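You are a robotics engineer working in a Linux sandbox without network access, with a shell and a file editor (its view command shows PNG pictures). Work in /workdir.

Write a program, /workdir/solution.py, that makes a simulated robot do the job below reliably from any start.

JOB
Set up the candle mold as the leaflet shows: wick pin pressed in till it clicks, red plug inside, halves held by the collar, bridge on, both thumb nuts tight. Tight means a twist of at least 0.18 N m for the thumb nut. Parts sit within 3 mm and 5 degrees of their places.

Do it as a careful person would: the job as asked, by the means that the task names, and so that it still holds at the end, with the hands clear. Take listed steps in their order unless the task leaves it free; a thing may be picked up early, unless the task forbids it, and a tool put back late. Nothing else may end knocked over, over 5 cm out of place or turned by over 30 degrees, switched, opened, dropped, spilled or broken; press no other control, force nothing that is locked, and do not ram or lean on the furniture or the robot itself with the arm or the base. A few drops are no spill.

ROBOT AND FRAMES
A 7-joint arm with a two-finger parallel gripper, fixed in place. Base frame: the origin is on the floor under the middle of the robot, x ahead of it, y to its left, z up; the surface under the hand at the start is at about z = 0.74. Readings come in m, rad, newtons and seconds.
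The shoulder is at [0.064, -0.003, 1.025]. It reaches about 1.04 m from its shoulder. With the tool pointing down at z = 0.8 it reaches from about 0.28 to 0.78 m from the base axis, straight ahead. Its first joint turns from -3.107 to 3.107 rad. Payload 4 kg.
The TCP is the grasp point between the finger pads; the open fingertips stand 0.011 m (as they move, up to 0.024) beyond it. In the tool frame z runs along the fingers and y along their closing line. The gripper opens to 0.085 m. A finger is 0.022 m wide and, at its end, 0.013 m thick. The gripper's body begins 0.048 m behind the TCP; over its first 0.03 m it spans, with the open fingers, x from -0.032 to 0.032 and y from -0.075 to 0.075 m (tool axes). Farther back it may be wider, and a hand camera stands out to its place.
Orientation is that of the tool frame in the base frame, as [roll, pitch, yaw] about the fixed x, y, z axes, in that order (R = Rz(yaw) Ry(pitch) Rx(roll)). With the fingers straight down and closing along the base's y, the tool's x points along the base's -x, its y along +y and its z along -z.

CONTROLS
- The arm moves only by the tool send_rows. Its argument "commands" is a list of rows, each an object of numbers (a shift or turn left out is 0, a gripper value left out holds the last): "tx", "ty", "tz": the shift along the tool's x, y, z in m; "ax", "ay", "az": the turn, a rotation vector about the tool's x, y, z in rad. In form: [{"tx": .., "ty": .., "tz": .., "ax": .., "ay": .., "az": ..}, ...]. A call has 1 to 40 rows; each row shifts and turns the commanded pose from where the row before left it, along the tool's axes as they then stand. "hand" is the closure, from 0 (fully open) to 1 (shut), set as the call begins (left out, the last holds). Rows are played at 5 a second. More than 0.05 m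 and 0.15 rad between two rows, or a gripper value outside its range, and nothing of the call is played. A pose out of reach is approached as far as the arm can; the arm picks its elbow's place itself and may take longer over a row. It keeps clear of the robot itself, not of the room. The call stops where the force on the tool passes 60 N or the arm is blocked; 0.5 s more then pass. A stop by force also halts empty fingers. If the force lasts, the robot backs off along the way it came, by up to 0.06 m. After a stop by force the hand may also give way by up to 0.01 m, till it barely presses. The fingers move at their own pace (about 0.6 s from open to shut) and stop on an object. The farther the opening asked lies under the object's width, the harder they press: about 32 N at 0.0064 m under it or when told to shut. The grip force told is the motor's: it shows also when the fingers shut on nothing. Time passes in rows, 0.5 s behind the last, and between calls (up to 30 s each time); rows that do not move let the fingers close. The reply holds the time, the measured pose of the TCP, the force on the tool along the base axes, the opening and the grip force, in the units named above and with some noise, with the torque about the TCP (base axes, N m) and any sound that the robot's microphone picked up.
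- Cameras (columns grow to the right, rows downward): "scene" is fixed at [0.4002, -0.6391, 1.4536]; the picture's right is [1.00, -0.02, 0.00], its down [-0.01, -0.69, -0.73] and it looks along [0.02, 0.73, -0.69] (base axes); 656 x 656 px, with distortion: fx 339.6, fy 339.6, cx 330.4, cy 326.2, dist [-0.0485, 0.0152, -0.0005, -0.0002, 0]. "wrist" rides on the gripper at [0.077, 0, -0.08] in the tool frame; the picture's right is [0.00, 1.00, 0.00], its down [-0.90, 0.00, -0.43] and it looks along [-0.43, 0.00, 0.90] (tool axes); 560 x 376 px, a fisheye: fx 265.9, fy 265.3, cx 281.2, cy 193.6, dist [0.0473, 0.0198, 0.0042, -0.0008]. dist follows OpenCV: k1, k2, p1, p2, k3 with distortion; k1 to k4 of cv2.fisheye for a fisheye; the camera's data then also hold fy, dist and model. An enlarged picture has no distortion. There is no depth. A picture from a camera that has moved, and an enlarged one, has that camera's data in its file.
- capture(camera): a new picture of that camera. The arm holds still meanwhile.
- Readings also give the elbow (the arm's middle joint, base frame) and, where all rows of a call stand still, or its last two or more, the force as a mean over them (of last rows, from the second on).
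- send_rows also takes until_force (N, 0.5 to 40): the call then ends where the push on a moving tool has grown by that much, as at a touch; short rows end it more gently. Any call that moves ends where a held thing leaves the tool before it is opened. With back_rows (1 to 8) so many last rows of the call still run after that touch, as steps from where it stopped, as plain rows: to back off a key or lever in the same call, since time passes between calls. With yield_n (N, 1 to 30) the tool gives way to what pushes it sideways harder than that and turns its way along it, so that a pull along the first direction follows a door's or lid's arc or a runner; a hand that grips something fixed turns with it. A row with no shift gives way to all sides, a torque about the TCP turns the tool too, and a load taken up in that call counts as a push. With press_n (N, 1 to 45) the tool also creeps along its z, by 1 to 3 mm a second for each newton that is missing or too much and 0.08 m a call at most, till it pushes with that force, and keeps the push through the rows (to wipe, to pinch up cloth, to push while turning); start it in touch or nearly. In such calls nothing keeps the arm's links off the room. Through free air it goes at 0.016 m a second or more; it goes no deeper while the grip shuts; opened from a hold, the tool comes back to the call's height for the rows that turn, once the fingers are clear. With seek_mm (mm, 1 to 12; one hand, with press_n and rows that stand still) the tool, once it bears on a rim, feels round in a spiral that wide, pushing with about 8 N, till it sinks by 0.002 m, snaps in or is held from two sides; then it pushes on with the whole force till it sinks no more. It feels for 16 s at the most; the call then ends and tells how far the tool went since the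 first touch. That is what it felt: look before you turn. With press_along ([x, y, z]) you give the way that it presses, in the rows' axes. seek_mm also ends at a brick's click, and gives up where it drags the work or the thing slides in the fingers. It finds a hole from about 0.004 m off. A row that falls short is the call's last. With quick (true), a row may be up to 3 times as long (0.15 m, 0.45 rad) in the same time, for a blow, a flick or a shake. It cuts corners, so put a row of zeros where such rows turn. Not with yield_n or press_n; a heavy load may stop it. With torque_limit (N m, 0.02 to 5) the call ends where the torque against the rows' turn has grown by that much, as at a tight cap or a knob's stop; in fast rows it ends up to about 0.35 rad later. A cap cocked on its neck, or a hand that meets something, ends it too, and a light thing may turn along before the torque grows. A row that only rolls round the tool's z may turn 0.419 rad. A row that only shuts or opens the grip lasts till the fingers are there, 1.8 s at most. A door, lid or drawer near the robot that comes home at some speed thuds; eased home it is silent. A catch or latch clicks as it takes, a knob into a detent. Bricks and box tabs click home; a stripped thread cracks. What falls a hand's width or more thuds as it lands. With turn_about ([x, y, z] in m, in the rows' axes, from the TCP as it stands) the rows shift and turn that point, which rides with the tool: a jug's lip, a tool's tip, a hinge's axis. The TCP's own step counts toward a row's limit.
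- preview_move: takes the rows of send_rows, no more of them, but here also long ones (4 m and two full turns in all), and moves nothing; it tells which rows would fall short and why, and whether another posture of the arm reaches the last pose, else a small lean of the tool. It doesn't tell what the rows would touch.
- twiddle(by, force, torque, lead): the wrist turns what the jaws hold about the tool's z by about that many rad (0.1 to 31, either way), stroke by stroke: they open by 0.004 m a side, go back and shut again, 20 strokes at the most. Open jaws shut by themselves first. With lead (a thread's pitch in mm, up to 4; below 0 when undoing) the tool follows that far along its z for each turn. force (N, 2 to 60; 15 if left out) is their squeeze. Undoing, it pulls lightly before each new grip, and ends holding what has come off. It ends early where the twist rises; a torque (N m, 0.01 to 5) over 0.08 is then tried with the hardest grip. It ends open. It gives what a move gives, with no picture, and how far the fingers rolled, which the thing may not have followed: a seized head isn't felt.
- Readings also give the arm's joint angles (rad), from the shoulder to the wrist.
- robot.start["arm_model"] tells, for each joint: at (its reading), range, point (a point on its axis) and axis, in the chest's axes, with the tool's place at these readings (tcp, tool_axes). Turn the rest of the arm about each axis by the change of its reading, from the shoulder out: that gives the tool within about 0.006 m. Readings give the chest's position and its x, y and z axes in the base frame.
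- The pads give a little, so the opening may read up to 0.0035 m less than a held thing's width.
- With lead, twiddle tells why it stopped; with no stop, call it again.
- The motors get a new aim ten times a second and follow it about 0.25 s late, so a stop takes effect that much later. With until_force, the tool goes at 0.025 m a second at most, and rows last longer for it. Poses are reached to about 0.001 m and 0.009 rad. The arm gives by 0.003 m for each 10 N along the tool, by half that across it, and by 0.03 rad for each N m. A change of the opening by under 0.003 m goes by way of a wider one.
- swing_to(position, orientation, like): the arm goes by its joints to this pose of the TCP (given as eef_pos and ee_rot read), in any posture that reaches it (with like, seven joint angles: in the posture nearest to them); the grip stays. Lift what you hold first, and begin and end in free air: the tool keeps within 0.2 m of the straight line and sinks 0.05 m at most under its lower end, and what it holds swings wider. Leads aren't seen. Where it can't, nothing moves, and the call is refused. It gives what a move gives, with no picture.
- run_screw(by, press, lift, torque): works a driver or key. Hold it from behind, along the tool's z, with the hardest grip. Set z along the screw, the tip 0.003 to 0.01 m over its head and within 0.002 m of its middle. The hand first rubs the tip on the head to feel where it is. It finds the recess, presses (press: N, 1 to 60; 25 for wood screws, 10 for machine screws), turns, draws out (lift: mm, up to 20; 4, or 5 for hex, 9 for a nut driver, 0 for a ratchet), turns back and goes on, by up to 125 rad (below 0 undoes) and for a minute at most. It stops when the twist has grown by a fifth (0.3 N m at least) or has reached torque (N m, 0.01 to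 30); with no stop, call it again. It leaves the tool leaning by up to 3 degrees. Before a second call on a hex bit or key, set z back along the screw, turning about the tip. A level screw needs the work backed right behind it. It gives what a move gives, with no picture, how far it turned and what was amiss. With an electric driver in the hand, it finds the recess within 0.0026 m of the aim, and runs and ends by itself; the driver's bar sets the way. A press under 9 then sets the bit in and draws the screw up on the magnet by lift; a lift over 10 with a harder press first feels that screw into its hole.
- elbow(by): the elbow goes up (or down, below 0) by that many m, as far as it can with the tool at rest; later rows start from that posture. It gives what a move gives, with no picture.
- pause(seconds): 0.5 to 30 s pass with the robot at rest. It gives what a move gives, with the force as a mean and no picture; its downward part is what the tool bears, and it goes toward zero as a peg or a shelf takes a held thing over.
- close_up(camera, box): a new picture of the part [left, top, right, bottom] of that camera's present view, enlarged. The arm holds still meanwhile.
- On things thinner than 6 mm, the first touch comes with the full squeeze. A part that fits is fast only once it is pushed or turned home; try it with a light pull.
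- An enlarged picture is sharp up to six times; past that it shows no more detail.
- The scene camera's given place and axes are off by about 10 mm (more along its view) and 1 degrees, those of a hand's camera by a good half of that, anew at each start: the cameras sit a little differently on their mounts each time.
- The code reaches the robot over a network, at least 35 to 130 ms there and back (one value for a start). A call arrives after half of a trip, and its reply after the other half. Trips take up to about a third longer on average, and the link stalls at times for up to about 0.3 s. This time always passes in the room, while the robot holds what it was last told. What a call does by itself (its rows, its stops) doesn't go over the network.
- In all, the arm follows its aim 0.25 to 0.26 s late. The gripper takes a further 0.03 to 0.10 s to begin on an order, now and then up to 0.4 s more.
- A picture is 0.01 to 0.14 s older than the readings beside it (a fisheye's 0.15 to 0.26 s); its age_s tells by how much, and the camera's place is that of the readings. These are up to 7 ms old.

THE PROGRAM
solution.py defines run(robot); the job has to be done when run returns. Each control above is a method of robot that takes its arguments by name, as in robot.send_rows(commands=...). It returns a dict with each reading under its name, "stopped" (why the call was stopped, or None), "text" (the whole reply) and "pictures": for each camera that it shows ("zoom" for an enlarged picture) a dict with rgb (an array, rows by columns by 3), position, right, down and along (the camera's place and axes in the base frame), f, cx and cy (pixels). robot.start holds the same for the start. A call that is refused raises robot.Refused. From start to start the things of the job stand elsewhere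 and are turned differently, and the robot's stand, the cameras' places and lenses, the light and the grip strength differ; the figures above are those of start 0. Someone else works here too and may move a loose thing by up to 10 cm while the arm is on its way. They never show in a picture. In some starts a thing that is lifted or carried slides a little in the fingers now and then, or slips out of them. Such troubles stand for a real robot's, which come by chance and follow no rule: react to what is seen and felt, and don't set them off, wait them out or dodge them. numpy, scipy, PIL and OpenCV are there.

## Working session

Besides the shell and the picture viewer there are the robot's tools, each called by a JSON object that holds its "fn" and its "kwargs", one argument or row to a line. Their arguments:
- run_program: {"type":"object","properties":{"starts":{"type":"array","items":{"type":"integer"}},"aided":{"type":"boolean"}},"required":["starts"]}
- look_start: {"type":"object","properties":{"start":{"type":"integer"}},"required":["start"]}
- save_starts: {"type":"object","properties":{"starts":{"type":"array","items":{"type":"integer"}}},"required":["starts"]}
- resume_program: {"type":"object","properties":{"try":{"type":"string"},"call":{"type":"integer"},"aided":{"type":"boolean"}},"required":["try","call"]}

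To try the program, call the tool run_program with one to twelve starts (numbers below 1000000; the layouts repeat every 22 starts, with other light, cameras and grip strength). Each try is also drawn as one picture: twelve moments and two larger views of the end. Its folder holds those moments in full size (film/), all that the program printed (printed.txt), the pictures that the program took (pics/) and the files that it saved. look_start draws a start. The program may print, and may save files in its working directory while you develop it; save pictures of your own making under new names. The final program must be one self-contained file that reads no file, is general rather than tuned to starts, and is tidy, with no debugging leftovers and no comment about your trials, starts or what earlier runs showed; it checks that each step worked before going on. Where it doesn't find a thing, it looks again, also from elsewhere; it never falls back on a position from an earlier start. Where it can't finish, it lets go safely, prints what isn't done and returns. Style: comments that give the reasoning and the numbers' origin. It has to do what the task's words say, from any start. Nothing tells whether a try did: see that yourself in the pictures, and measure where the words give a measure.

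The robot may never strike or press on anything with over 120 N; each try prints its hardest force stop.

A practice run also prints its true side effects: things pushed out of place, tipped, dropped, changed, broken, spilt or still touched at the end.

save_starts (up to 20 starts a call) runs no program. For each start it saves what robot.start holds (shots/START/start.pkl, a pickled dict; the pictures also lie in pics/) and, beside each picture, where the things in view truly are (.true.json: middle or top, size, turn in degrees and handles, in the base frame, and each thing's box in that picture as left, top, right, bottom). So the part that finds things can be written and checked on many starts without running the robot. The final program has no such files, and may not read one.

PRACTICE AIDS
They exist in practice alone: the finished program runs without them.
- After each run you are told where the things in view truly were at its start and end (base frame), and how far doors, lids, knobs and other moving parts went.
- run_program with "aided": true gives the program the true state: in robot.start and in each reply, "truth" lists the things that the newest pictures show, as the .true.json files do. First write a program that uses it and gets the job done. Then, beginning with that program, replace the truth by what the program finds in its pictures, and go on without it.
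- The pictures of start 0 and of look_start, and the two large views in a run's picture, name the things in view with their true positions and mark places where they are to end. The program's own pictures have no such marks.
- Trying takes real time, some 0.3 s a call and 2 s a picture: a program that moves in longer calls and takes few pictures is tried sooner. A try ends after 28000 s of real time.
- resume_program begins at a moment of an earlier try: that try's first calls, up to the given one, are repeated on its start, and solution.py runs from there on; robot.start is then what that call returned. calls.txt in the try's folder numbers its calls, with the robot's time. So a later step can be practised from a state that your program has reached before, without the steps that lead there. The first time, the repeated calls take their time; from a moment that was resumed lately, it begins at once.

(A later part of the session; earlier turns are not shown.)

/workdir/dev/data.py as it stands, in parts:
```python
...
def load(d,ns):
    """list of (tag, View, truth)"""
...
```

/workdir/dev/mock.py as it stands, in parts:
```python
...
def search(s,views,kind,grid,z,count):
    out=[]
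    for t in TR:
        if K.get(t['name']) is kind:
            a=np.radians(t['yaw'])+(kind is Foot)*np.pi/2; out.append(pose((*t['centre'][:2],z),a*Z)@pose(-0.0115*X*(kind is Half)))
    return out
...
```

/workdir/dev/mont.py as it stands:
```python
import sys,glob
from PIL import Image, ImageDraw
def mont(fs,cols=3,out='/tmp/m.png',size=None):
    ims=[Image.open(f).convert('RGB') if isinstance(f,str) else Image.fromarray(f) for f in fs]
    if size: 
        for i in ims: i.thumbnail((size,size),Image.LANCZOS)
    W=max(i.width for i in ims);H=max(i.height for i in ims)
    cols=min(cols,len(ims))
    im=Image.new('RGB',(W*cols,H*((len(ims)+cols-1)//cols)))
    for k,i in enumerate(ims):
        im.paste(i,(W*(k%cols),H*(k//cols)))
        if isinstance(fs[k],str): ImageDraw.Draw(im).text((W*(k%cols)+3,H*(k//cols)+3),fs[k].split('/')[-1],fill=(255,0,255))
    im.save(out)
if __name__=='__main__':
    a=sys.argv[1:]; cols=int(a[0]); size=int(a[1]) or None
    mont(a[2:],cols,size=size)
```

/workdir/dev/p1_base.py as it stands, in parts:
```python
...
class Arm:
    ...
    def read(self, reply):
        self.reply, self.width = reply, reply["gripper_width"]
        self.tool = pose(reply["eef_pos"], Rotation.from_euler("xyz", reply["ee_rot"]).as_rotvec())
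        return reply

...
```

{"fn": "run_program", "kwargs": {
  "starts": [61,62,63,64,65,66,67,69],
  "aided": true
}}

```text
start 61: the program ran to its end; ended at 476 s after 311 calls; force stops 0; side effects: none; picture: runs/020_start61/film.png
truly, at the start (base frame, m): mold plug middle [0.585, 0.192, 0.749], turned -83.0 degrees; mold half middle [0.629, 0.289, 0.78], turned -88.0 degrees; mold half middle [0.469, 0.277, 0.78], turned 104.0 degrees; mold collar middle [0.511, 0.008, 0.749], turned 164.0 degrees; wick bridge middle [0.709, -0.094, 0.746], turned -85.0 degrees; wick pin middle [0.708, 0.306, 0.804], turned 180.0 degrees; thumb nut middle [0.517, -0.078, 0.748], turned -94.0 degrees; thumb nut middle [0.575, -0.14, 0.748], turned -65.0 degrees
truly, at the end (base frame, m): mold half middle [0.64, 0.081, 0.796], turned 91.0 degrees; mold half middle [0.641, 0.058, 0.796], turned -89.0 degrees; mold collar middle [0.641, 0.07, 0.813], turned 145.0 degrees; wick bridge middle [0.681, -0.033, 0.757], turned -86.0 degrees; wick pin middle [0.64, 0.07, 0.802], turned 148.0 degrees; thumb nut middle [0.572, -0.014, 0.754], turned -100.0 degrees; thumb nut middle [0.548, -0.047, 0.748], turned -72.0 degrees; mold foot middle [0.64, 0.07, 0.799], turned -90.0 degrees

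start 62: the program ran to its end; ended at 472 s after 304 calls; force stops 0; side effects: none; picture: runs/020_start62/film.png
truly, at the start (base frame, m): mold plug middle [0.46, 0.132, 0.749], turned 121.0 degrees; mold half middle [0.651, 0.325, 0.78], turned 147.0 degrees; mold half middle [0.639, 0.229, 0.78], turned -23.0 degrees; mold collar middle [0.513, -0.055, 0.749], turned -56.0 degrees; wick bridge middle [0.705, -0.126, 0.746], turned 33.0 degrees; wick pin middle [0.708, 0.256, 0.804], turned 180.0 degrees; thumb nut middle [0.509, -0.239, 0.748], turned -136.0 degrees; thumb nut middle [0.642, -0.311, 0.748], turned 80.0 degrees
truly, at the end (base frame, m): mold plug middle [0.541, 0.081, 0.749], turned 98.0 degrees; mold half middle [0.64, 0.344, 0.751], turned -127.0 degrees; mold half middle [0.734, 0.104, 0.751], turned -66.0 degrees; mold collar middle [0.51, -0.052, 0.749], turned -59.0 degrees; wick bridge middle [0.694, -0.106, 0.746], turned 1.0 degrees; wick pin middle [0.64, 0.019, 0.802], turned 141.0 degrees; thumb nut middle [0.64, 0.072, 0.862], turned -119.0 degrees; thumb nut middle [0.64, -0.032, 0.862], turned 80.0 degrees; mold foot middle [0.64, 0.02, 0.799], turned -90.0 degrees

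start 63: the program ran to its end; ended at 449 s after 286 calls; force stops 0; side effects: none; picture: runs/020_start63/film.png
truly, at the start (base frame, m): mold plug middle [0.607, 0.219, 0.749], turned 22.0 degrees; mold half middle [0.517, 0.191, 0.78], turned -136.0 degrees; mold half middle [0.473, 0.101, 0.78], turned -38.0 degrees; mold collar middle [0.539, -0.126, 0.749], turned 34.0 degrees; wick bridge middle [0.676, -0.098, 0.746], turned 159.0 degrees; wick pin middle [0.708, 0.306, 0.804], turned 180.0 degrees; thumb nut middle [0.521, -0.242, 0.748], turned 64.0 degrees; thumb nut middle [0.685, -0.199, 0.748], turned 33.0 degrees; clay wheel bead middle [0.58, -0.335, 0.748], turned -70.0 degrees; clay ball bead middle [0.58, -0.42, 0.755], turned -70.0 degrees; clay bowl bead middle [0.67, -0.335, 0.751], turned -70.0 degrees; mold foot middle [0.64, 0.07, 0.799], turned -90.0 degrees
truly, at the end (base frame, m): mold half middle [0.639, 0.08, 0.796], turned 90.0 degrees; mold half middle [0.426, 0.149, 0.751], turned 153.0 degrees; mold collar middle [0.543, 0.048, 0.749], turned -8.0 degrees; wick bridge middle [0.659, -0.058, 0.75], turned 162.0 degrees; wick pin middle [0.64, 0.07, 0.803], turned 150.0 degrees; thumb nut middle [0.569, -0.136, 0.748], turned -52.0 degrees; thumb nut middle [0.654, -0.029, 0.754], turned 7.0 degrees; mold foot middle [0.64, 0.07, 0.799], turned -90.0 degrees

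start 64: the program ran to its end; ended at 505 s after 306 calls; force stops 0; side effects: pillar nut2 was dropped, not set down; pillar nut1 was dropped, not set down; pillar half2 was dropped, not set down; picture: runs/020_start64/film.png
truly, at the start (base frame, m): mold plug middle [0.446, 0.465, 0.749], turned -51.0 degrees; mold half middle [0.493, 0.377, 0.78], turned 27.0 degrees; mold half middle [0.535, 0.212, 0.78], turned 12.0 degrees; mold collar middle [0.604, 0.13, 0.749], turned -91.0 degrees; wick bridge middle [0.71, 0.124, 0.746], turned 75.0 degrees; wick pin middle [0.709, 0.556, 0.804], turned 180.0 degrees; thumb nut middle [0.587, 0.058, 0.748], turned 129.0 degrees; thumb nut middle [0.53, 0.036, 0.748], turned -63.0 degrees
truly, at the end (base frame, m): mold plug middle [0.445, 0.281, 0.749], turned 11.0 degrees; mold half middle [0.636, 0.296, 0.796], turned 88.0 degrees; mold half middle [0.519, 0.356, 0.751], turned -138.0 degrees; mold collar middle [0.722, 0.325, 0.749], turned -114.0 degrees; wick bridge middle [0.724, 0.146, 0.746], turned 84.0 degrees; wick pin middle [0.616, 0.369, 0.762], turned 18.0 degrees; thumb nut middle [0.64, 0.268, 0.862], turned 133.0 degrees; thumb nut middle [0.584, 0.225, 0.751], turned -165.0 degrees; mold foot middle [0.64, 0.32, 0.799], turned -90.0 degrees

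start 65: the program ran to its end; ended at 520 s after 322 calls; force stops 0; side effects: none; picture: runs/020_start65/film.png
truly, at the start (base frame, m): mold plug middle [0.504, 0.175, 0.749], turned -28.0 degrees; mold half middle [0.713, 0.283, 0.78], turned 51.0 degrees; mold half middle [0.773, 0.125, 0.78], turned 56.0 degrees; mold collar middle [0.623, -0.017, 0.749], turned -99.0 degrees; wick bridge middle [0.755, -0.13, 0.746], turned -91.0 degrees; wick pin middle [0.709, 0.356, 0.804], turned 180.0 degrees; thumb nut middle [0.542, -0.089, 0.748], turned 73.0 degrees; thumb nut middle [0.492, -0.015, 0.748], turned 55.0 degrees; mold foot middle [0.64, 0.12, 0.799], turned -90.0 degrees; clay wheel bead middle [0.58, -0.285, 0.748], turned -70.0 degrees; clay bowl bead middle [0.67, -0.285, 0.751], turned -70.0 degrees; clay ball bead middle [0.58, -0.37, 0.755], turned -70.0 degrees
truly, at the end (base frame, m): mold half middle [0.64, 0.132, 0.796], turned 90.0 degrees; mold half middle [0.64, 0.109, 0.796], turned -90.0 degrees; mold collar middle [0.655, 0.073, 0.782], turned -95.0 degrees; wick bridge middle [0.754, -0.128, 0.746], turned -87.0 degrees; wick pin middle [0.641, 0.12, 0.803], turned 150.0 degrees; thumb nut middle [0.53, -0.03, 0.748], turned 36.0 degrees; thumb nut middle [0.499, -0.021, 0.751], turned 67.0 degrees; mold foot middle [0.64, 0.12, 0.799], turned -90.0 degrees

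start 66: the program ran to its end; ended at 422 s after 269 calls; force stops 0; side effects: pillar nut2 was dropped, not set down; pillar nut1 was dropped, not set down; picture: runs/020_start66/film.png
truly, at the start (base frame, m): mold plug middle [0.532, 0.199, 0.749], turned 171.0 degrees; mold half middle [0.62, 0.33, 0.78], turned -43.0 degrees; mold half middle [0.497, 0.281, 0.78], turned 31.0 degrees; mold collar middle [0.571, 0.121, 0.749], turned 116.0 degrees; wick bridge middle [0.693, -0.018, 0.746], turned 78.0 degrees; wick pin middle [0.759, 0.406, 0.804], turned 180.0 degrees; thumb nut middle [0.641, -0.162, 0.748], turned -24.0 degrees; thumb nut middle [0.61, -0.051, 0.748], turned -170.0 degrees; mold foot middle [0.69, 0.17, 0.799], turned -90.0 degrees
truly, at the end (base frame, m): mold plug middle [0.679, 0.169, 0.77], turned 122.0 degrees; mold half middle [0.597, 0.208, 0.752], turned 95.0 degrees; mold half middle [0.624, 0.17, 0.762], turned 11.0 degrees; mold collar middle [0.58, 0.096, 0.749], turned 120.0 degrees; wick bridge middle [0.693, -0.018, 0.746], turned 78.0 degrees; wick pin middle [0.648, 0.272, 0.743], turned 133.0 degrees; thumb nut middle [0.676, 0.049, 0.748], turned -17.0 degrees; thumb nut middle [0.821, 0.278, 0.754], turned -156.0 degrees; mold foot middle [0.69, 0.17, 0.799], turned -90.0 degrees

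start 67: the program ran to its end; ended at 491 s after 332 calls; force stops 0; side effects: none; picture: runs/020_start67/film.png
truly, at the start (base frame, m): mold plug middle [0.542, 0.461, 0.749], turned 135.0 degrees; mold half middle [0.761, 0.403, 0.78], turned -132.0 degrees; mold half middle [0.497, 0.255, 0.78], turned -11.0 degrees; mold collar middle [0.574, 0.155, 0.749], turned -100.0 degrees; wick bridge middle [0.732, 0.043, 0.746], turned -55.0 degrees; wick pin middle [0.709, 0.556, 0.804], turned 180.0 degrees; thumb nut middle [0.583, 0.062, 0.748], turned 91.0 degrees; thumb nut middle [0.641, 0.011, 0.748], turned 124.0 degrees; clay wheel bead middle [0.58, -0.085, 0.748], turned -70.0 degrees; clay bowl bead middle [0.67, -0.085, 0.751], turned -70.0 degrees; clay ball bead middle [0.58, -0.17, 0.755], turned -70.0 degrees; mold foot middle [0.64, 0.32, 0.799], turned -90.0 degrees; clay barrel bead middle [0.66, -0.17, 0.749], turned -70.0 degrees
truly, at the end (base frame, m): mold half middle [0.64, 0.309, 0.796], turned -90.0 degrees; mold half middle [0.64, 0.331, 0.796], turned 90.0 degrees; mold collar middle [0.641, 0.32, 0.813], turned -100.0 degrees; wick bridge middle [0.64, 0.319, 0.842], turned -90.0 degrees; wick pin middle [0.64, 0.319, 0.802], turned -170.0 degrees; thumb nut middle [0.614, 0.253, 0.764], turned 70.0 degrees; thumb nut middle [0.607, 0.108, 0.748], turned 81.0 degrees; mold foot middle [0.64, 0.32, 0.799], turned -90.0 degrees

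start 69: the program ran to its end; ended at 473 s after 324 calls; force stops 0; side effects: none; picture: runs/020_start69/film.png
truly, at the start (base frame, m): mold plug middle [0.552, 0.412, 0.749], turned 154.0 degrees; mold half middle [0.494, 0.286, 0.78], turned 32.0 degrees; mold half middle [0.681, 0.083, 0.78], turned -134.0 degrees; mold collar middle [0.554, 0.149, 0.749], turned 159.0 degrees; wick bridge middle [0.77, 0.042, 0.746], turned -87.0 degrees; wick pin middle [0.759, 0.456, 0.804], turned 180.0 degrees; thumb nut middle [0.643, -0.007, 0.748], turned -54.0 degrees; thumb nut middle [0.702, -0.057, 0.748], turned -157.0 degrees; mold foot middle [0.69, 0.22, 0.799], turned -90.0 degrees
truly, at the end (base frame, m): mold half middle [0.69, 0.208, 0.796], turned -89.0 degrees; mold half middle [0.69, 0.231, 0.796], turned 91.0 degrees; mold collar middle [0.553, 0.217, 0.749], turned -56.0 degrees; wick bridge middle [0.716, 0.18, 0.767], turned -117.0 degrees; wick pin middle [0.69, 0.22, 0.803], turned 180.0 degrees; thumb nut middle [0.577, -0.029, 0.748], turned -99.0 degrees; thumb nut middle [0.696, 0.016, 0.748], turned -141.0 degrees; mold foot middle [0.69, 0.22, 0.799], turned -90.0 degrees
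```

```bash
cd /workdir; for d in runs/020_*; do echo == $d; grep -h 'DROP\|stage\|setback\|STOP' $d/notes.txt | cut -c1-200; done
```

```text
== runs/020_start61
[27 t=51] stage 5
[226 t=343] DROP bridge from [ 39.76 -99.36 119.6 ] to [  39.8  -102.95    1.81] tilt 10 [0.681, -0.033, 0.757] -86.000
[255 t=391] DROP thumb nut from [-84.51 -80.65 120.2 ] to [-69.11 -83.41  -1.19] tilt 90 [0.572, -0.014, 0.754] -100.000
[282 t=437] DROP thumb nut from [ -64.72 -209.46   92.4 ] to [ -64.73 -209.43   -7.19] tilt 0 [0.577, -0.14, 0.748] -68.000
[299 t=461] DROP thumb nut from [ -51.6  -178.93  120.9 ] to [ -93.27 -116.29   -7.19] tilt 0 [0.548, -0.047, 0.748] -72.000
== runs/020_start62
[27 t=50] stage 1
[73 t=124] DROP red plug from [-179.37  112.34   65.9 ] to [-179.46  111.67   -6.54] tilt 0 [0.461, 0.132, 0.749] 122.000
[88 t=146] DROP red plug from [-99.48  61.87 118.7 ] to [-99.53  60.56  -6.54] tilt 0 [0.541, 0.081, 0.749] 98.000
    !! [101 t=162] ['STOP stopped in row 5: the held thing left the tool; the commanded pose is now the measured one']
[104 t=166] DROP mold half from [ 20.5  297.85  51.34] to [ -0.17 323.42  -4.54] tilt 90 [0.64, 0.344, 0.751] -127.000
[128 t=201] DROP mold half from [ -6.66  91.24 120.21] to [92.5  84.29 -3.54] tilt 90 [0.733, 0.105, 0.752] -66.000
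[154 t=245] DROP collar from [-128.02  -75.77  105.8 ] to [-127.73  -75.4    -6.54] tilt 0 [0.513, -0.055, 0.749] -56.000
[169 t=266] DROP collar from [-127.55  -75.91   66.4 ] to [-130.72  -72.39   -6.54] tilt 0 [0.51, -0.052, 0.749] -59.000
    !! [184 t=286] ['STOP stopped in row 10: the held thing left the tool; the commanded pose is now the measured one']
[187 t=289] DROP bridge from [  65.38 -144.9   101.4 ] to [  53.2  -126.65   -9.54] tilt 0 [0.694, -0.106, 0.746] 0.000
[202 t=309] DROP bridge from [  52.71 -126.63   38.9 ] to [  53.2  -126.65   -9.54] tilt 0 [0.694, -0.106, 0.746] 1.000
[219 t=333] DROP thumb nut from [  -1.19 -100.06  120.1 ] to [  -0.76 -100.58   -7.54] tilt 0 [0.64, -0.08, 0.748] 93.000
[236 t=359] DROP thumb nut from [  0.27  52.16 118.9 ] to [ -0.55  51.42 106.46] tilt 0 [0.64, 0.072, 0.862] -119.000
[282 t=436] DROP thumb nut from [ -0.58 -51.94 106.7 ] to [ -0.69 -52.58 106.46] tilt 0 [0.64, -0.032, 0.862] 80.000
== runs/020_start63
[26 t=49] stage 3
[146 t=227] DROP mold half from [-175.68   37.03   65.1 ] to [-214.81   77.48   -4.6 ] tilt 90 [0.426, 0.149, 0.751] 153.000
[172 t=274] DROP collar from [ -65.71 -128.88  119.2 ] to [ -67.7  -128.02   -6.6 ] tilt 0 [0.571, -0.058, 0.749] 34.000
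[190 t=298] DROP collar from [ -69.47 -128.41  106.3 ] to [ -68.69 -129.03   -6.6 ] tilt 0 [0.57, -0.059, 0.749] 38.000
[210 t=325] DROP bridge from [  26.37 -110.72  121.1 ] to [  21.26 -123.11   -5.6 ] tilt 90 [0.66, -0.054, 0.75] 160.000
[238 t=369] DROP thumb nut from [ -69.58 -166.58  119.9 ] to [ -68.9  -206.03   -7.6 ] tilt 180 [0.569, -0.136, 0.748] -52.000
[264 t=413] DROP thumb nut from [  7.3  -88.73 119.5 ] to [ 15.   -98.17  -1.6 ] tilt 90 [0.654, -0.029, 0.754] 7.000
== runs/020_start64
[27 t=50] stage 0
[45 t=88] DROP wick pin from [ 0.88 -0.05 31.07] to [-10.18  55.26   6.73] tilt 99 [0.63, 0.375, 0.762] -169.000
[72 t=128] DROP red plug from [-114.     84.97  119.2 ] to [-187.18   95.26   -6.27] tilt 0 [0.453, 0.415, 0.749] 12.000
[103 t=180] DROP red plug from [-196.39  -39.28  119.2 ] to [-194.18  -38.74   -6.27] tilt 0 [0.446, 0.281, 0.749] 11.000
[117 t=201] DROP mold half from [-0.23 11.52 97.78] to [ -4.18 -23.74  40.73] tilt 44 [0.636, 0.296, 0.796] 88.000
    !! [140 t=241] ['heard: thud', 'STOP stopped in row 11: the held thing left the tool; the commanded pose is now the measured one']
[142 t=244] DROP mold half from [-108.15 -102.84  120.46] to [ -4.18 -23.74  40.73] tilt 44 [0.636, 0.296, 0.796] 88.000
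[173 t=291] DROP collar from [ -0.01   0.71 119.1 ] to [81.82  5.26 -6.27] tilt 180 [0.722, 0.325, 0.749] -114.000
[199 t=335] DROP bridge from [ 33.51 -97.83 119.  ] to [ 34.82 -98.74   2.73] tilt 10 [0.675, 0.221, 0.758] 83.000
[223 t=378] DROP thumb nut from [ -85.4 -210.4  118.9] to [ -85.18 -209.74   -7.27] tilt 0 [0.555, 0.11, 0.748] -81.000
[237 t=399] DROP thumb nut from [-47.68 -96.98 118.7 ] to [ -47.18 -115.74   -4.27] tilt 45 [0.593, 0.204, 0.751] -85.000
[264 t=443] DROP thumb nut from [ -16.3  -123.54  119.9 ] to [ -17.18 -122.74   -7.27] tilt 0 [0.623, 0.197, 0.748] 126.000
[284 t=474] DROP thumb nut from [  0.63 -51.41 119.6 ] to [ -0.18 -51.74 106.73] tilt 0 [0.64, 0.268, 0.862] 133.000
== runs/020_start65
[27 t=52] stage 4
[190 t=307] DROP collar from [ -9.08 -68.45 118.8 ] to [ 15.13 -46.66  26.38] tilt 42 [0.655, 0.073, 0.782] -95.000
    !! [213 t=346] ['STOP stopped in row 8: the held thing left the tool; the commanded pose is now the measured one']
[216 t=350] DROP bridge from [ 116.71 -249.08   63.3 ] to [ 112.02 -247.72   -9.62] tilt 0 [0.752, -0.128, 0.746] -87.000
[231 t=370] DROP bridge from [ 112.2  -248.25   38.  ] to [ 114.02 -247.72   -9.62] tilt 0 [0.754, -0.128, 0.746] -87.000
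[246 t=392] DROP thumb nut from [ -97.39 -209.67   92.5 ] to [ -91.96 -206.6    -7.62] tilt 0 [0.548, -0.087, 0.748] 85.000
[260 t=413] DROP thumb nut from [ -78.45 -169.01  120.2 ] to [-109.93 -149.59   -7.62] tilt 180 [0.53, -0.03, 0.748] 36.000
[270 t=434] setback thumb nut no thumb nut is to be seen
[300 t=486] DROP thumb nut from [-147.95 -135.01   78.4 ] to [-140.93 -140.58   -4.62] tilt 45 [0.499, -0.021, 0.751] 67.000
== runs/020_start66
[26 t=48] stage 0
[45 t=86] DROP wick pin from [ 25.   114.06 119.13] to [-45.29  95.27 -12.25] tilt 90 [0.645, 0.265, 0.743] -40.000
[72 t=127] DROP red plug from [-23.24   3.58 119.9 ] to [-23.09   3.32  16.75] tilt 0 [0.667, 0.173, 0.772] 129.000
[96 t=165] DROP mold half from [-79.73 168.58 107.1 ] to [-92.17  42.17  -3.25] tilt 90 [0.598, 0.212, 0.752] 83.000
[123 t=212] DROP mold half from [-79.8   36.05 118.68] to [-93.16  38.17  -3.25] tilt 90 [0.597, 0.208, 0.752] 95.000
[136 t=233] setback collar the collar isn't where it was
[165 t=278] DROP collar from [-110.32  -73.9   119.8 ] to [-109.92  -73.87   -6.25] tilt 0 [0.58, 0.096, 0.749] 120.000
[180 t=300] DROP bridge from [   4.18 -187.54   79.4 ] to [   4.33 -187.62   -9.25] tilt 0 [0.694, -0.018, 0.746] 77.000
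[198 t=322] DROP bridge from [   3.55 -187.3    93.6 ] to [   3.33 -187.63   -9.25] tilt 0 [0.693, -0.018, 0.746] 78.000
[215 t=347] DROP thumb nut from [ -9.97  16.64 120.8 ] to [130.68 108.65  -1.25] tilt 90 [0.821, 0.278, 0.754] -156.000
[240 t=385] DROP thumb nut from [ -43.01 -297.16  118.4 ] to [ -43.44 -295.73   -7.25] tilt 0 [0.646, -0.126, 0.748] -22.000
[257 t=408] DROP thumb nut from [ -13.09 -122.32  119.2 ] to [ -13.82 -120.66   -7.25] tilt 0 [0.676, 0.049, 0.748] -17.000
== runs/020_start67
[26 t=48] stage 6
[269 t=393] DROP thumb nut from [   0.68 -198.71  121.9 ] to [   0.33 -198.24   -6.5 ] tilt 0 [0.641, 0.121, 0.748] 125.000
[284 t=414] DROP thumb nut from [-21.62 -63.32 120.8 ] to [-26.23 -66.15   9.5 ] tilt 180 [0.614, 0.253, 0.764] 70.000
[309 t=455] DROP thumb nut from [   1.1  -198.68   52.4 ] to [ -33.72 -211.12   -6.5 ] tilt 180 [0.607, 0.108, 0.748] 81.000
== runs/020_start69
[26 t=48] stage 4
[213 t=309] DROP collar from [-100.37  -54.5   119.  ] to [-100.06  -53.54   -6.03] tilt 0 [0.59, 0.166, 0.749] 160.000
[228 t=331] DROP collar from [-33.56 -17.53 119.7 ] to [-137.07   -2.55   -6.03] tilt 0 [0.553, 0.217, 0.749] -56.000
[244 t=354] DROP bridge from [ 13.6  -37.01 119.8 ] to [ 25.94 -39.52  11.97] tilt 40 [0.716, 0.18, 0.767] -117.000
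[269 t=391] DROP thumb nut from [ -46.53 -227.58   66.6 ] to [-113.02 -248.54   -7.03] tilt 180 [0.577, -0.029, 0.748] -99.000
[295 t=437] DROP thumb nut from [  10.81 -240.71  117.5 ] to [  10.98 -241.52   -7.03] tilt 0 [0.701, -0.022, 0.748] -150.000
[312 t=460] DROP thumb nut from [   5.73 -204.63  119.  ] to [   5.97 -203.52   -7.03] tilt 0 [0.696, 0.016, 0.748] -141.000
```

```bash
cd /workdir && for d in runs/020_*; do echo == $d; grep -h 'DROP\|heard' $d/notes.txt | cut -c1-100 | sed 's/ from.*//' | tr '\n' ';'; echo; done
```

```text
== runs/020_start61
    !! [55 t=102] ['heard: snap'];[226 t=343] DROP bridge;    !! [254 t=391] ['heard: thud'];[255 t=391] DROP thumb nut;    !! [280 t=436] ['heard: thud'];[282 t=437] DROP thumb nut;    !! [298 t=461] ['heard: thud'];[299 t=461] DROP thumb nut;
== runs/020_start62
    !! [54 t=98] ['heard: snap'];    !! [71 t=123] ['heard: thud'];[73 t=124] DROP red plug;    !! [87 t=146] ['heard: thud'];[88 t=146] DROP red plug;[104 t=166] DROP mold half;    !! [127 t=201] ['heard: thud'];[128 t=201] DROP mold half;    !! [152 t=245] ['heard: thud'];[154 t=245] DROP collar;    !! [167 t=264] ['heard: thud'];[169 t=266] DROP collar;[187 t=289] DROP bridge;[202 t=309] DROP bridge;    !! [218 t=333] ['heard: thud'];[219 t=333] DROP thumb nut;[236 t=359] DROP thumb nut;[282 t=436] DROP thumb nut;
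== runs/020_start63
    !! [61 t=106] ['heard: snap'];[146 t=227] DROP mold half;    !! [170 t=273] ['heard: thud'];[172 t=274] DROP collar;    !! [188 t=297] ['heard: thud'];[190 t=298] DROP collar;    !! [209 t=325] ['heard: thud'];[210 t=325] DROP bridge;    !! [237 t=369] ['heard: thud'];[238 t=369] DROP thumb nut;[264 t=413] DROP thumb nut;
== runs/020_start64
[45 t=88] DROP wick pin;    !! [71 t=128] ['heard: thud'];[72 t=128] DROP red plug;    !! [102 t=180] ['heard: thud'];[103 t=180] DROP red plug;[117 t=201] DROP mold half;    !! [140 t=241] ['heard: thud', 'STOP stopped in row 11: the held thing left the tool; the comman;[142 t=244] DROP mold half;[173 t=291] DROP collar;    !! [197 t=334] ['heard: thud'];[199 t=335] DROP bridge;    !! [222 t=378] ['heard: thud'];[223 t=378] DROP thumb nut;    !! [236 t=399] ['heard: thud'];[237 t=399] DROP thumb nut;    !! [263 t=443] ['heard: thud'];[264 t=443] DROP thumb nut;[284 t=474] DROP thumb nut;
== runs/020_start65
    !! [54 t=103] ['heard: snap'];[190 t=307] DROP collar;[216 t=350] DROP bridge;[231 t=370] DROP bridge;    !! [244 t=391] ['heard: thud'];[246 t=392] DROP thumb nut;    !! [259 t=413] ['heard: thud'];[260 t=413] DROP thumb nut;[300 t=486] DROP thumb nut;
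== runs/020_start66
    !! [44 t=86] ['heard: thud'];[45 t=86] DROP wick pin;    !! [71 t=127] ['heard: thud'];[72 t=127] DROP red plug;    !! [95 t=165] ['heard: thud'];[96 t=165] DROP mold half;[123 t=212] DROP mold half;    !! [163 t=277] ['heard: thud'];[165 t=278] DROP collar;    !! [178 t=298] ['heard: thud'];[180 t=300] DROP bridge;    !! [196 t=322] ['heard: thud'];[198 t=322] DROP bridge;[215 t=347] DROP thumb nut;    !! [239 t=385] ['heard: thud'];[240 t=385] DROP thumb nut;    !! [256 t=408] ['heard: thud'];[257 t=408] DROP thumb nut;
== runs/020_start67
    !! [63 t=109] ['heard: snap'];    !! [268 t=393] ['heard: thud'];[269 t=393] DROP thumb nut;    !! [283 t=414] ['heard: thud'];[284 t=414] DROP thumb nut;[309 t=455] DROP thumb nut;
== runs/020_start69
    !! [62 t=108] ['heard: snap'];    !! [211 t=309] ['heard: thud'];[213 t=309] DROP collar;    !! [226 t=330] ['heard: thud'];[228 t=331] DROP collar;[244 t=354] DROP bridge;[269 t=391] DROP thumb nut;    !! [294 t=437] ['heard: thud'];[295 t=437] DROP thumb nut;    !! [311 t=460] ['heard: thud'];[312 t=460] DROP thumb nut;
```

```bash
cd /workdir/dev && cat > drops.py <<'E'
import pickle,glob,cv2,re,numpy as np,json
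from scipy.spatial.transform import Rotation
from mont import mont
np.set_printoptions(precision=3,suppress=True,linewidth=220)
def cases(pattern='/workdir/runs/020_*'):
    out=[]
    for d in sorted(glob.glob(pattern)):
        L=pickle.load(open(d+'/log.pkl','rb')); txt=open(d+'/notes.txt').read()
        m=re.search(r'\[(\d+) t=\d+\] calib',txt); calib=[i for i in range(int(m[1])+1) if L[i][0]=='close_up'][-5:]
        for m in re.finditer(r'\[(\d+) t=\d+\] views ([a-z ]+) \[(.*)\]',txt):
            n=int(m[1]); idx=[i for i in range(n+1) if L[i][0]=='close_up'][-5:]
            out.append(dict(dir=d,L=L,n=n,name=m[2],idx=idx,calib=calib))
    return out
def raw(L,i): return cv2.imdecode(list(L[i][2]['pictures'].values())[0]['rgb'],1)
def view(L,i,ns):
    for j in range(i,-1,-1):
        r=L[j][2]
        if 'eef_pos' in r: T=ns['pose'](r['eef_pos'],Rotation.from_euler('xyz',r['ee_rot']).as_rotvec()); break
    p=dict(list(L[i][2]['pictures'].values())[0]); p['rgb']=cv2.imdecode(p['rgb'],1)
    v=ns['View'](p,T); v.raw=p['rgb']; return v
if __name__=='__main__':
    C=cases(); print(len(C), [(k,c['dir'][-2:],c['name']) for k,c in enumerate(C)])
    import sys
    ims=[]
    for c in C[int(sys.argv[1]):int(sys.argv[2])]:
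        ims+=[raw(c['L'],c['idx'][k]) for k in (0,2,4)]
    print(ims[0].shape)
    mont(ims,6,size=250)
E
python3 drops.py 0 14
```

```text
29 [(0, '61', 'bridge'), (1, '61', 'thumb nut'), (2, '62', 'mold half'), (3, '62', 'mold half'), (4, '62', 'thumb nut'), (5, '62', 'thumb nut'), (6, '63', 'mold half'), (7, '63', 'bridge'), (8, '63', 'thumb nut'), (9, '63', 'thumb nut'), (10, '64', 'wick pin'), (11, '64', 'mold half'), (12, '64', 'mold half'), (13, '64', 'collar'), (14, '64', 'bridge'), (15, '64', 'thumb nut'), (16, '64', 'thumb nut'), (17, '65', 'collar'), (18, '65', 'thumb nut'), (19, '65', 'thumb nut'), (20, '66', 'wick pin'), (21, '66', 'red plug'), (22, '66', 'mold half'), (23, '66', 'mold half'), (24, '66', 'thumb nut'), (25, '67', 'thumb nut'), (26, '67', 'thumb nut'), (27, '69', 'bridge'), (28, '69', 'thumb nut')]
(560, 560, 3)
```

View /tmp/m.png

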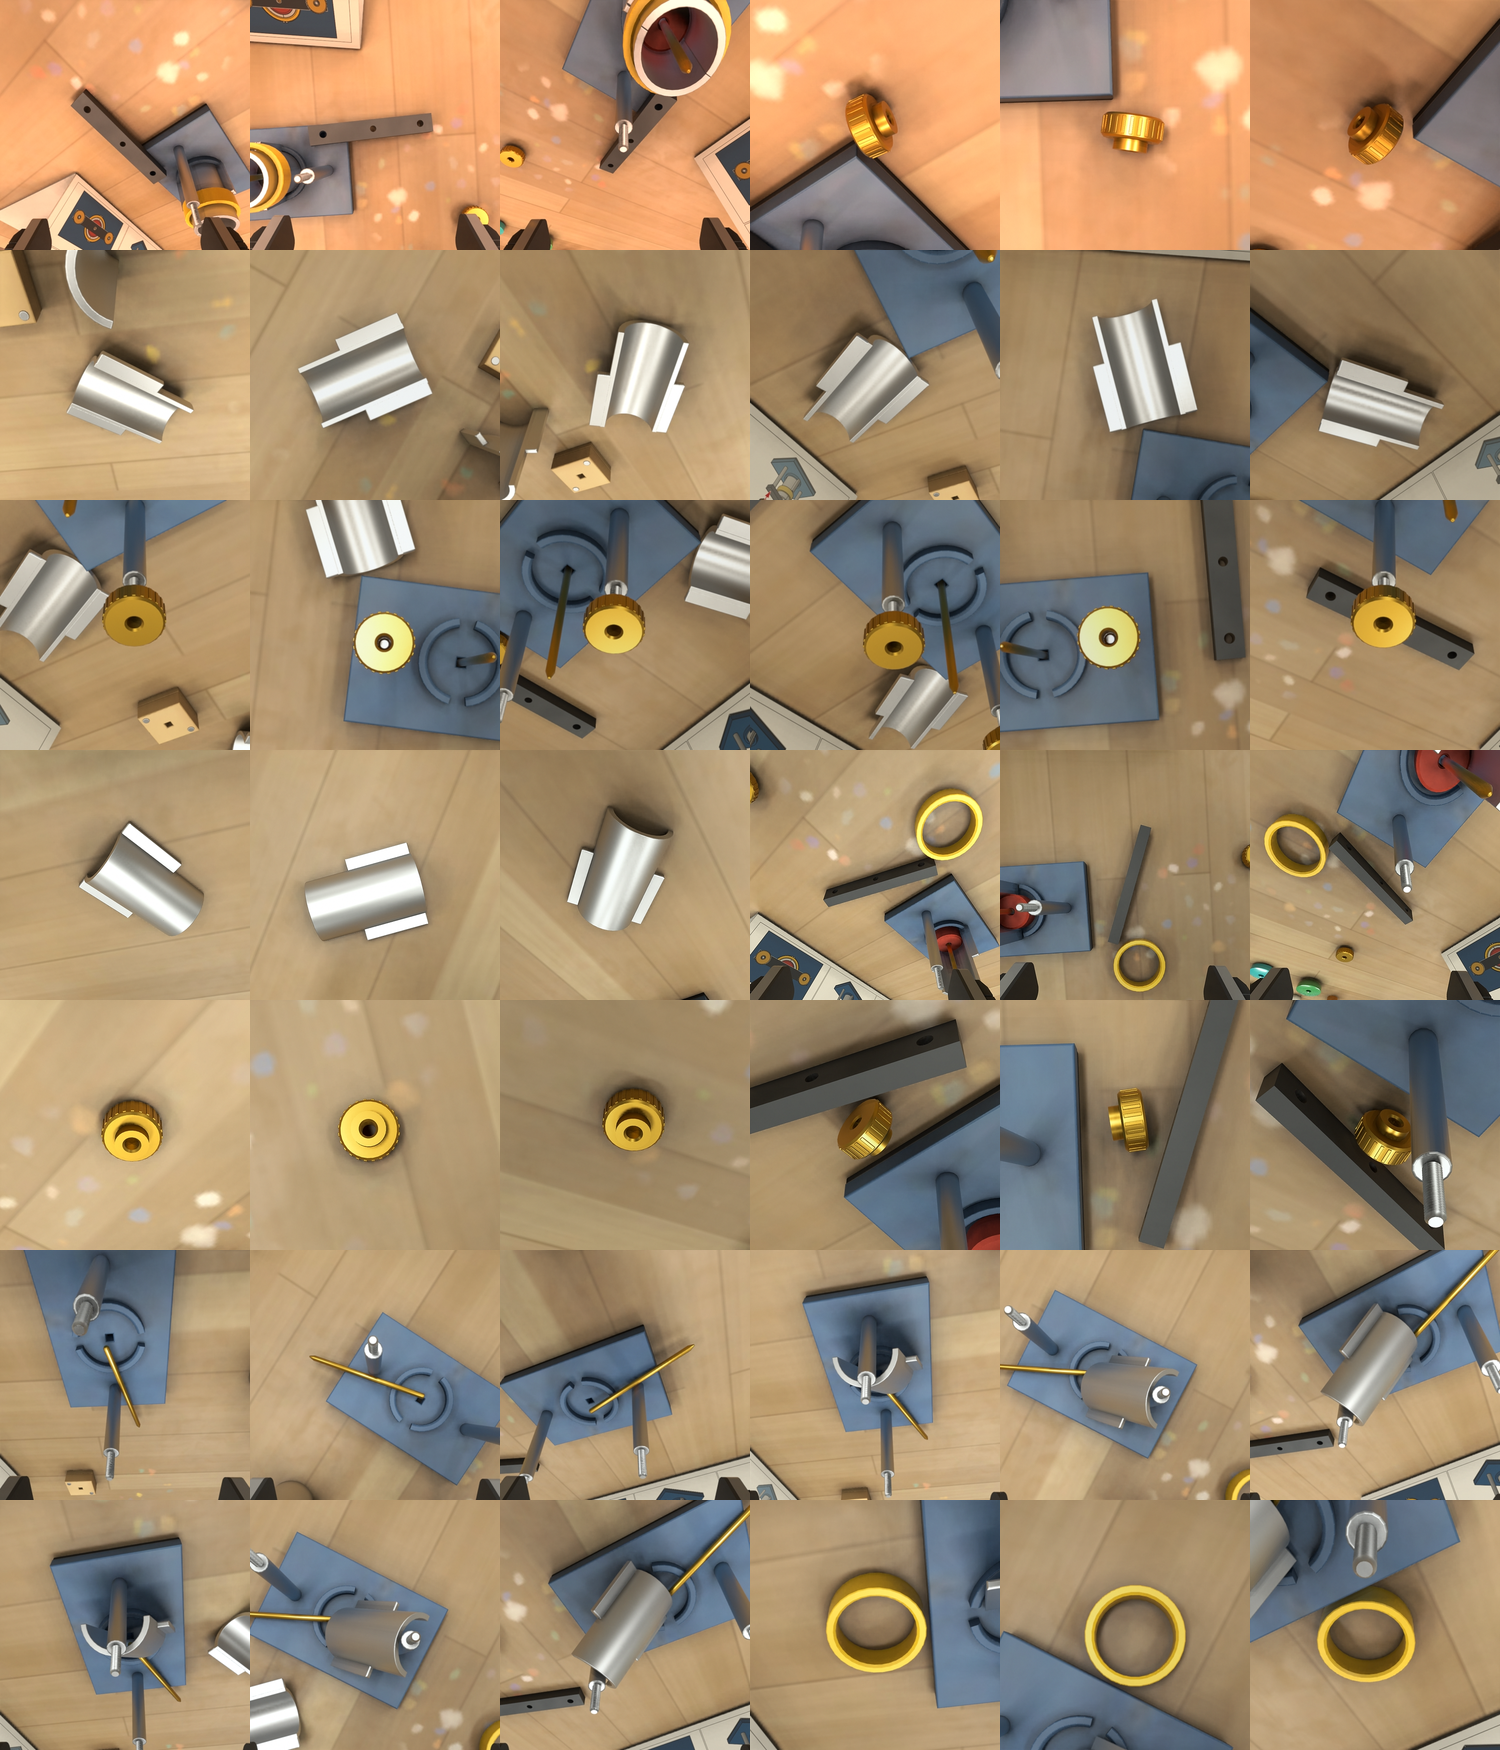

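```bash
cd /workdir/dev && python3 drops.py 14 29 >/dev/null && cp /tmp/m.png /tmp/m1.png && python3 - <<'E'
from drops import *
C=cases()
ims=[]
def crop(im,s=130,k=3): 
    c=im.shape[0]//2; return cv2.resize(im[c-s:c+s,c-s:c+s],(440,440),interpolation=cv2.INTER_CUBIC)
for k,js,s in((7,(0,1,3),130),(13,(0,2),150),(17,(1,),160),(1,(2,),100),(8,(0,2),100)):
    for j in js: ims.append(crop(raw(C[k]['L'],C[k]['idx'][j]),s))
mont(ims,3)
E
```

```text
(no output)
```

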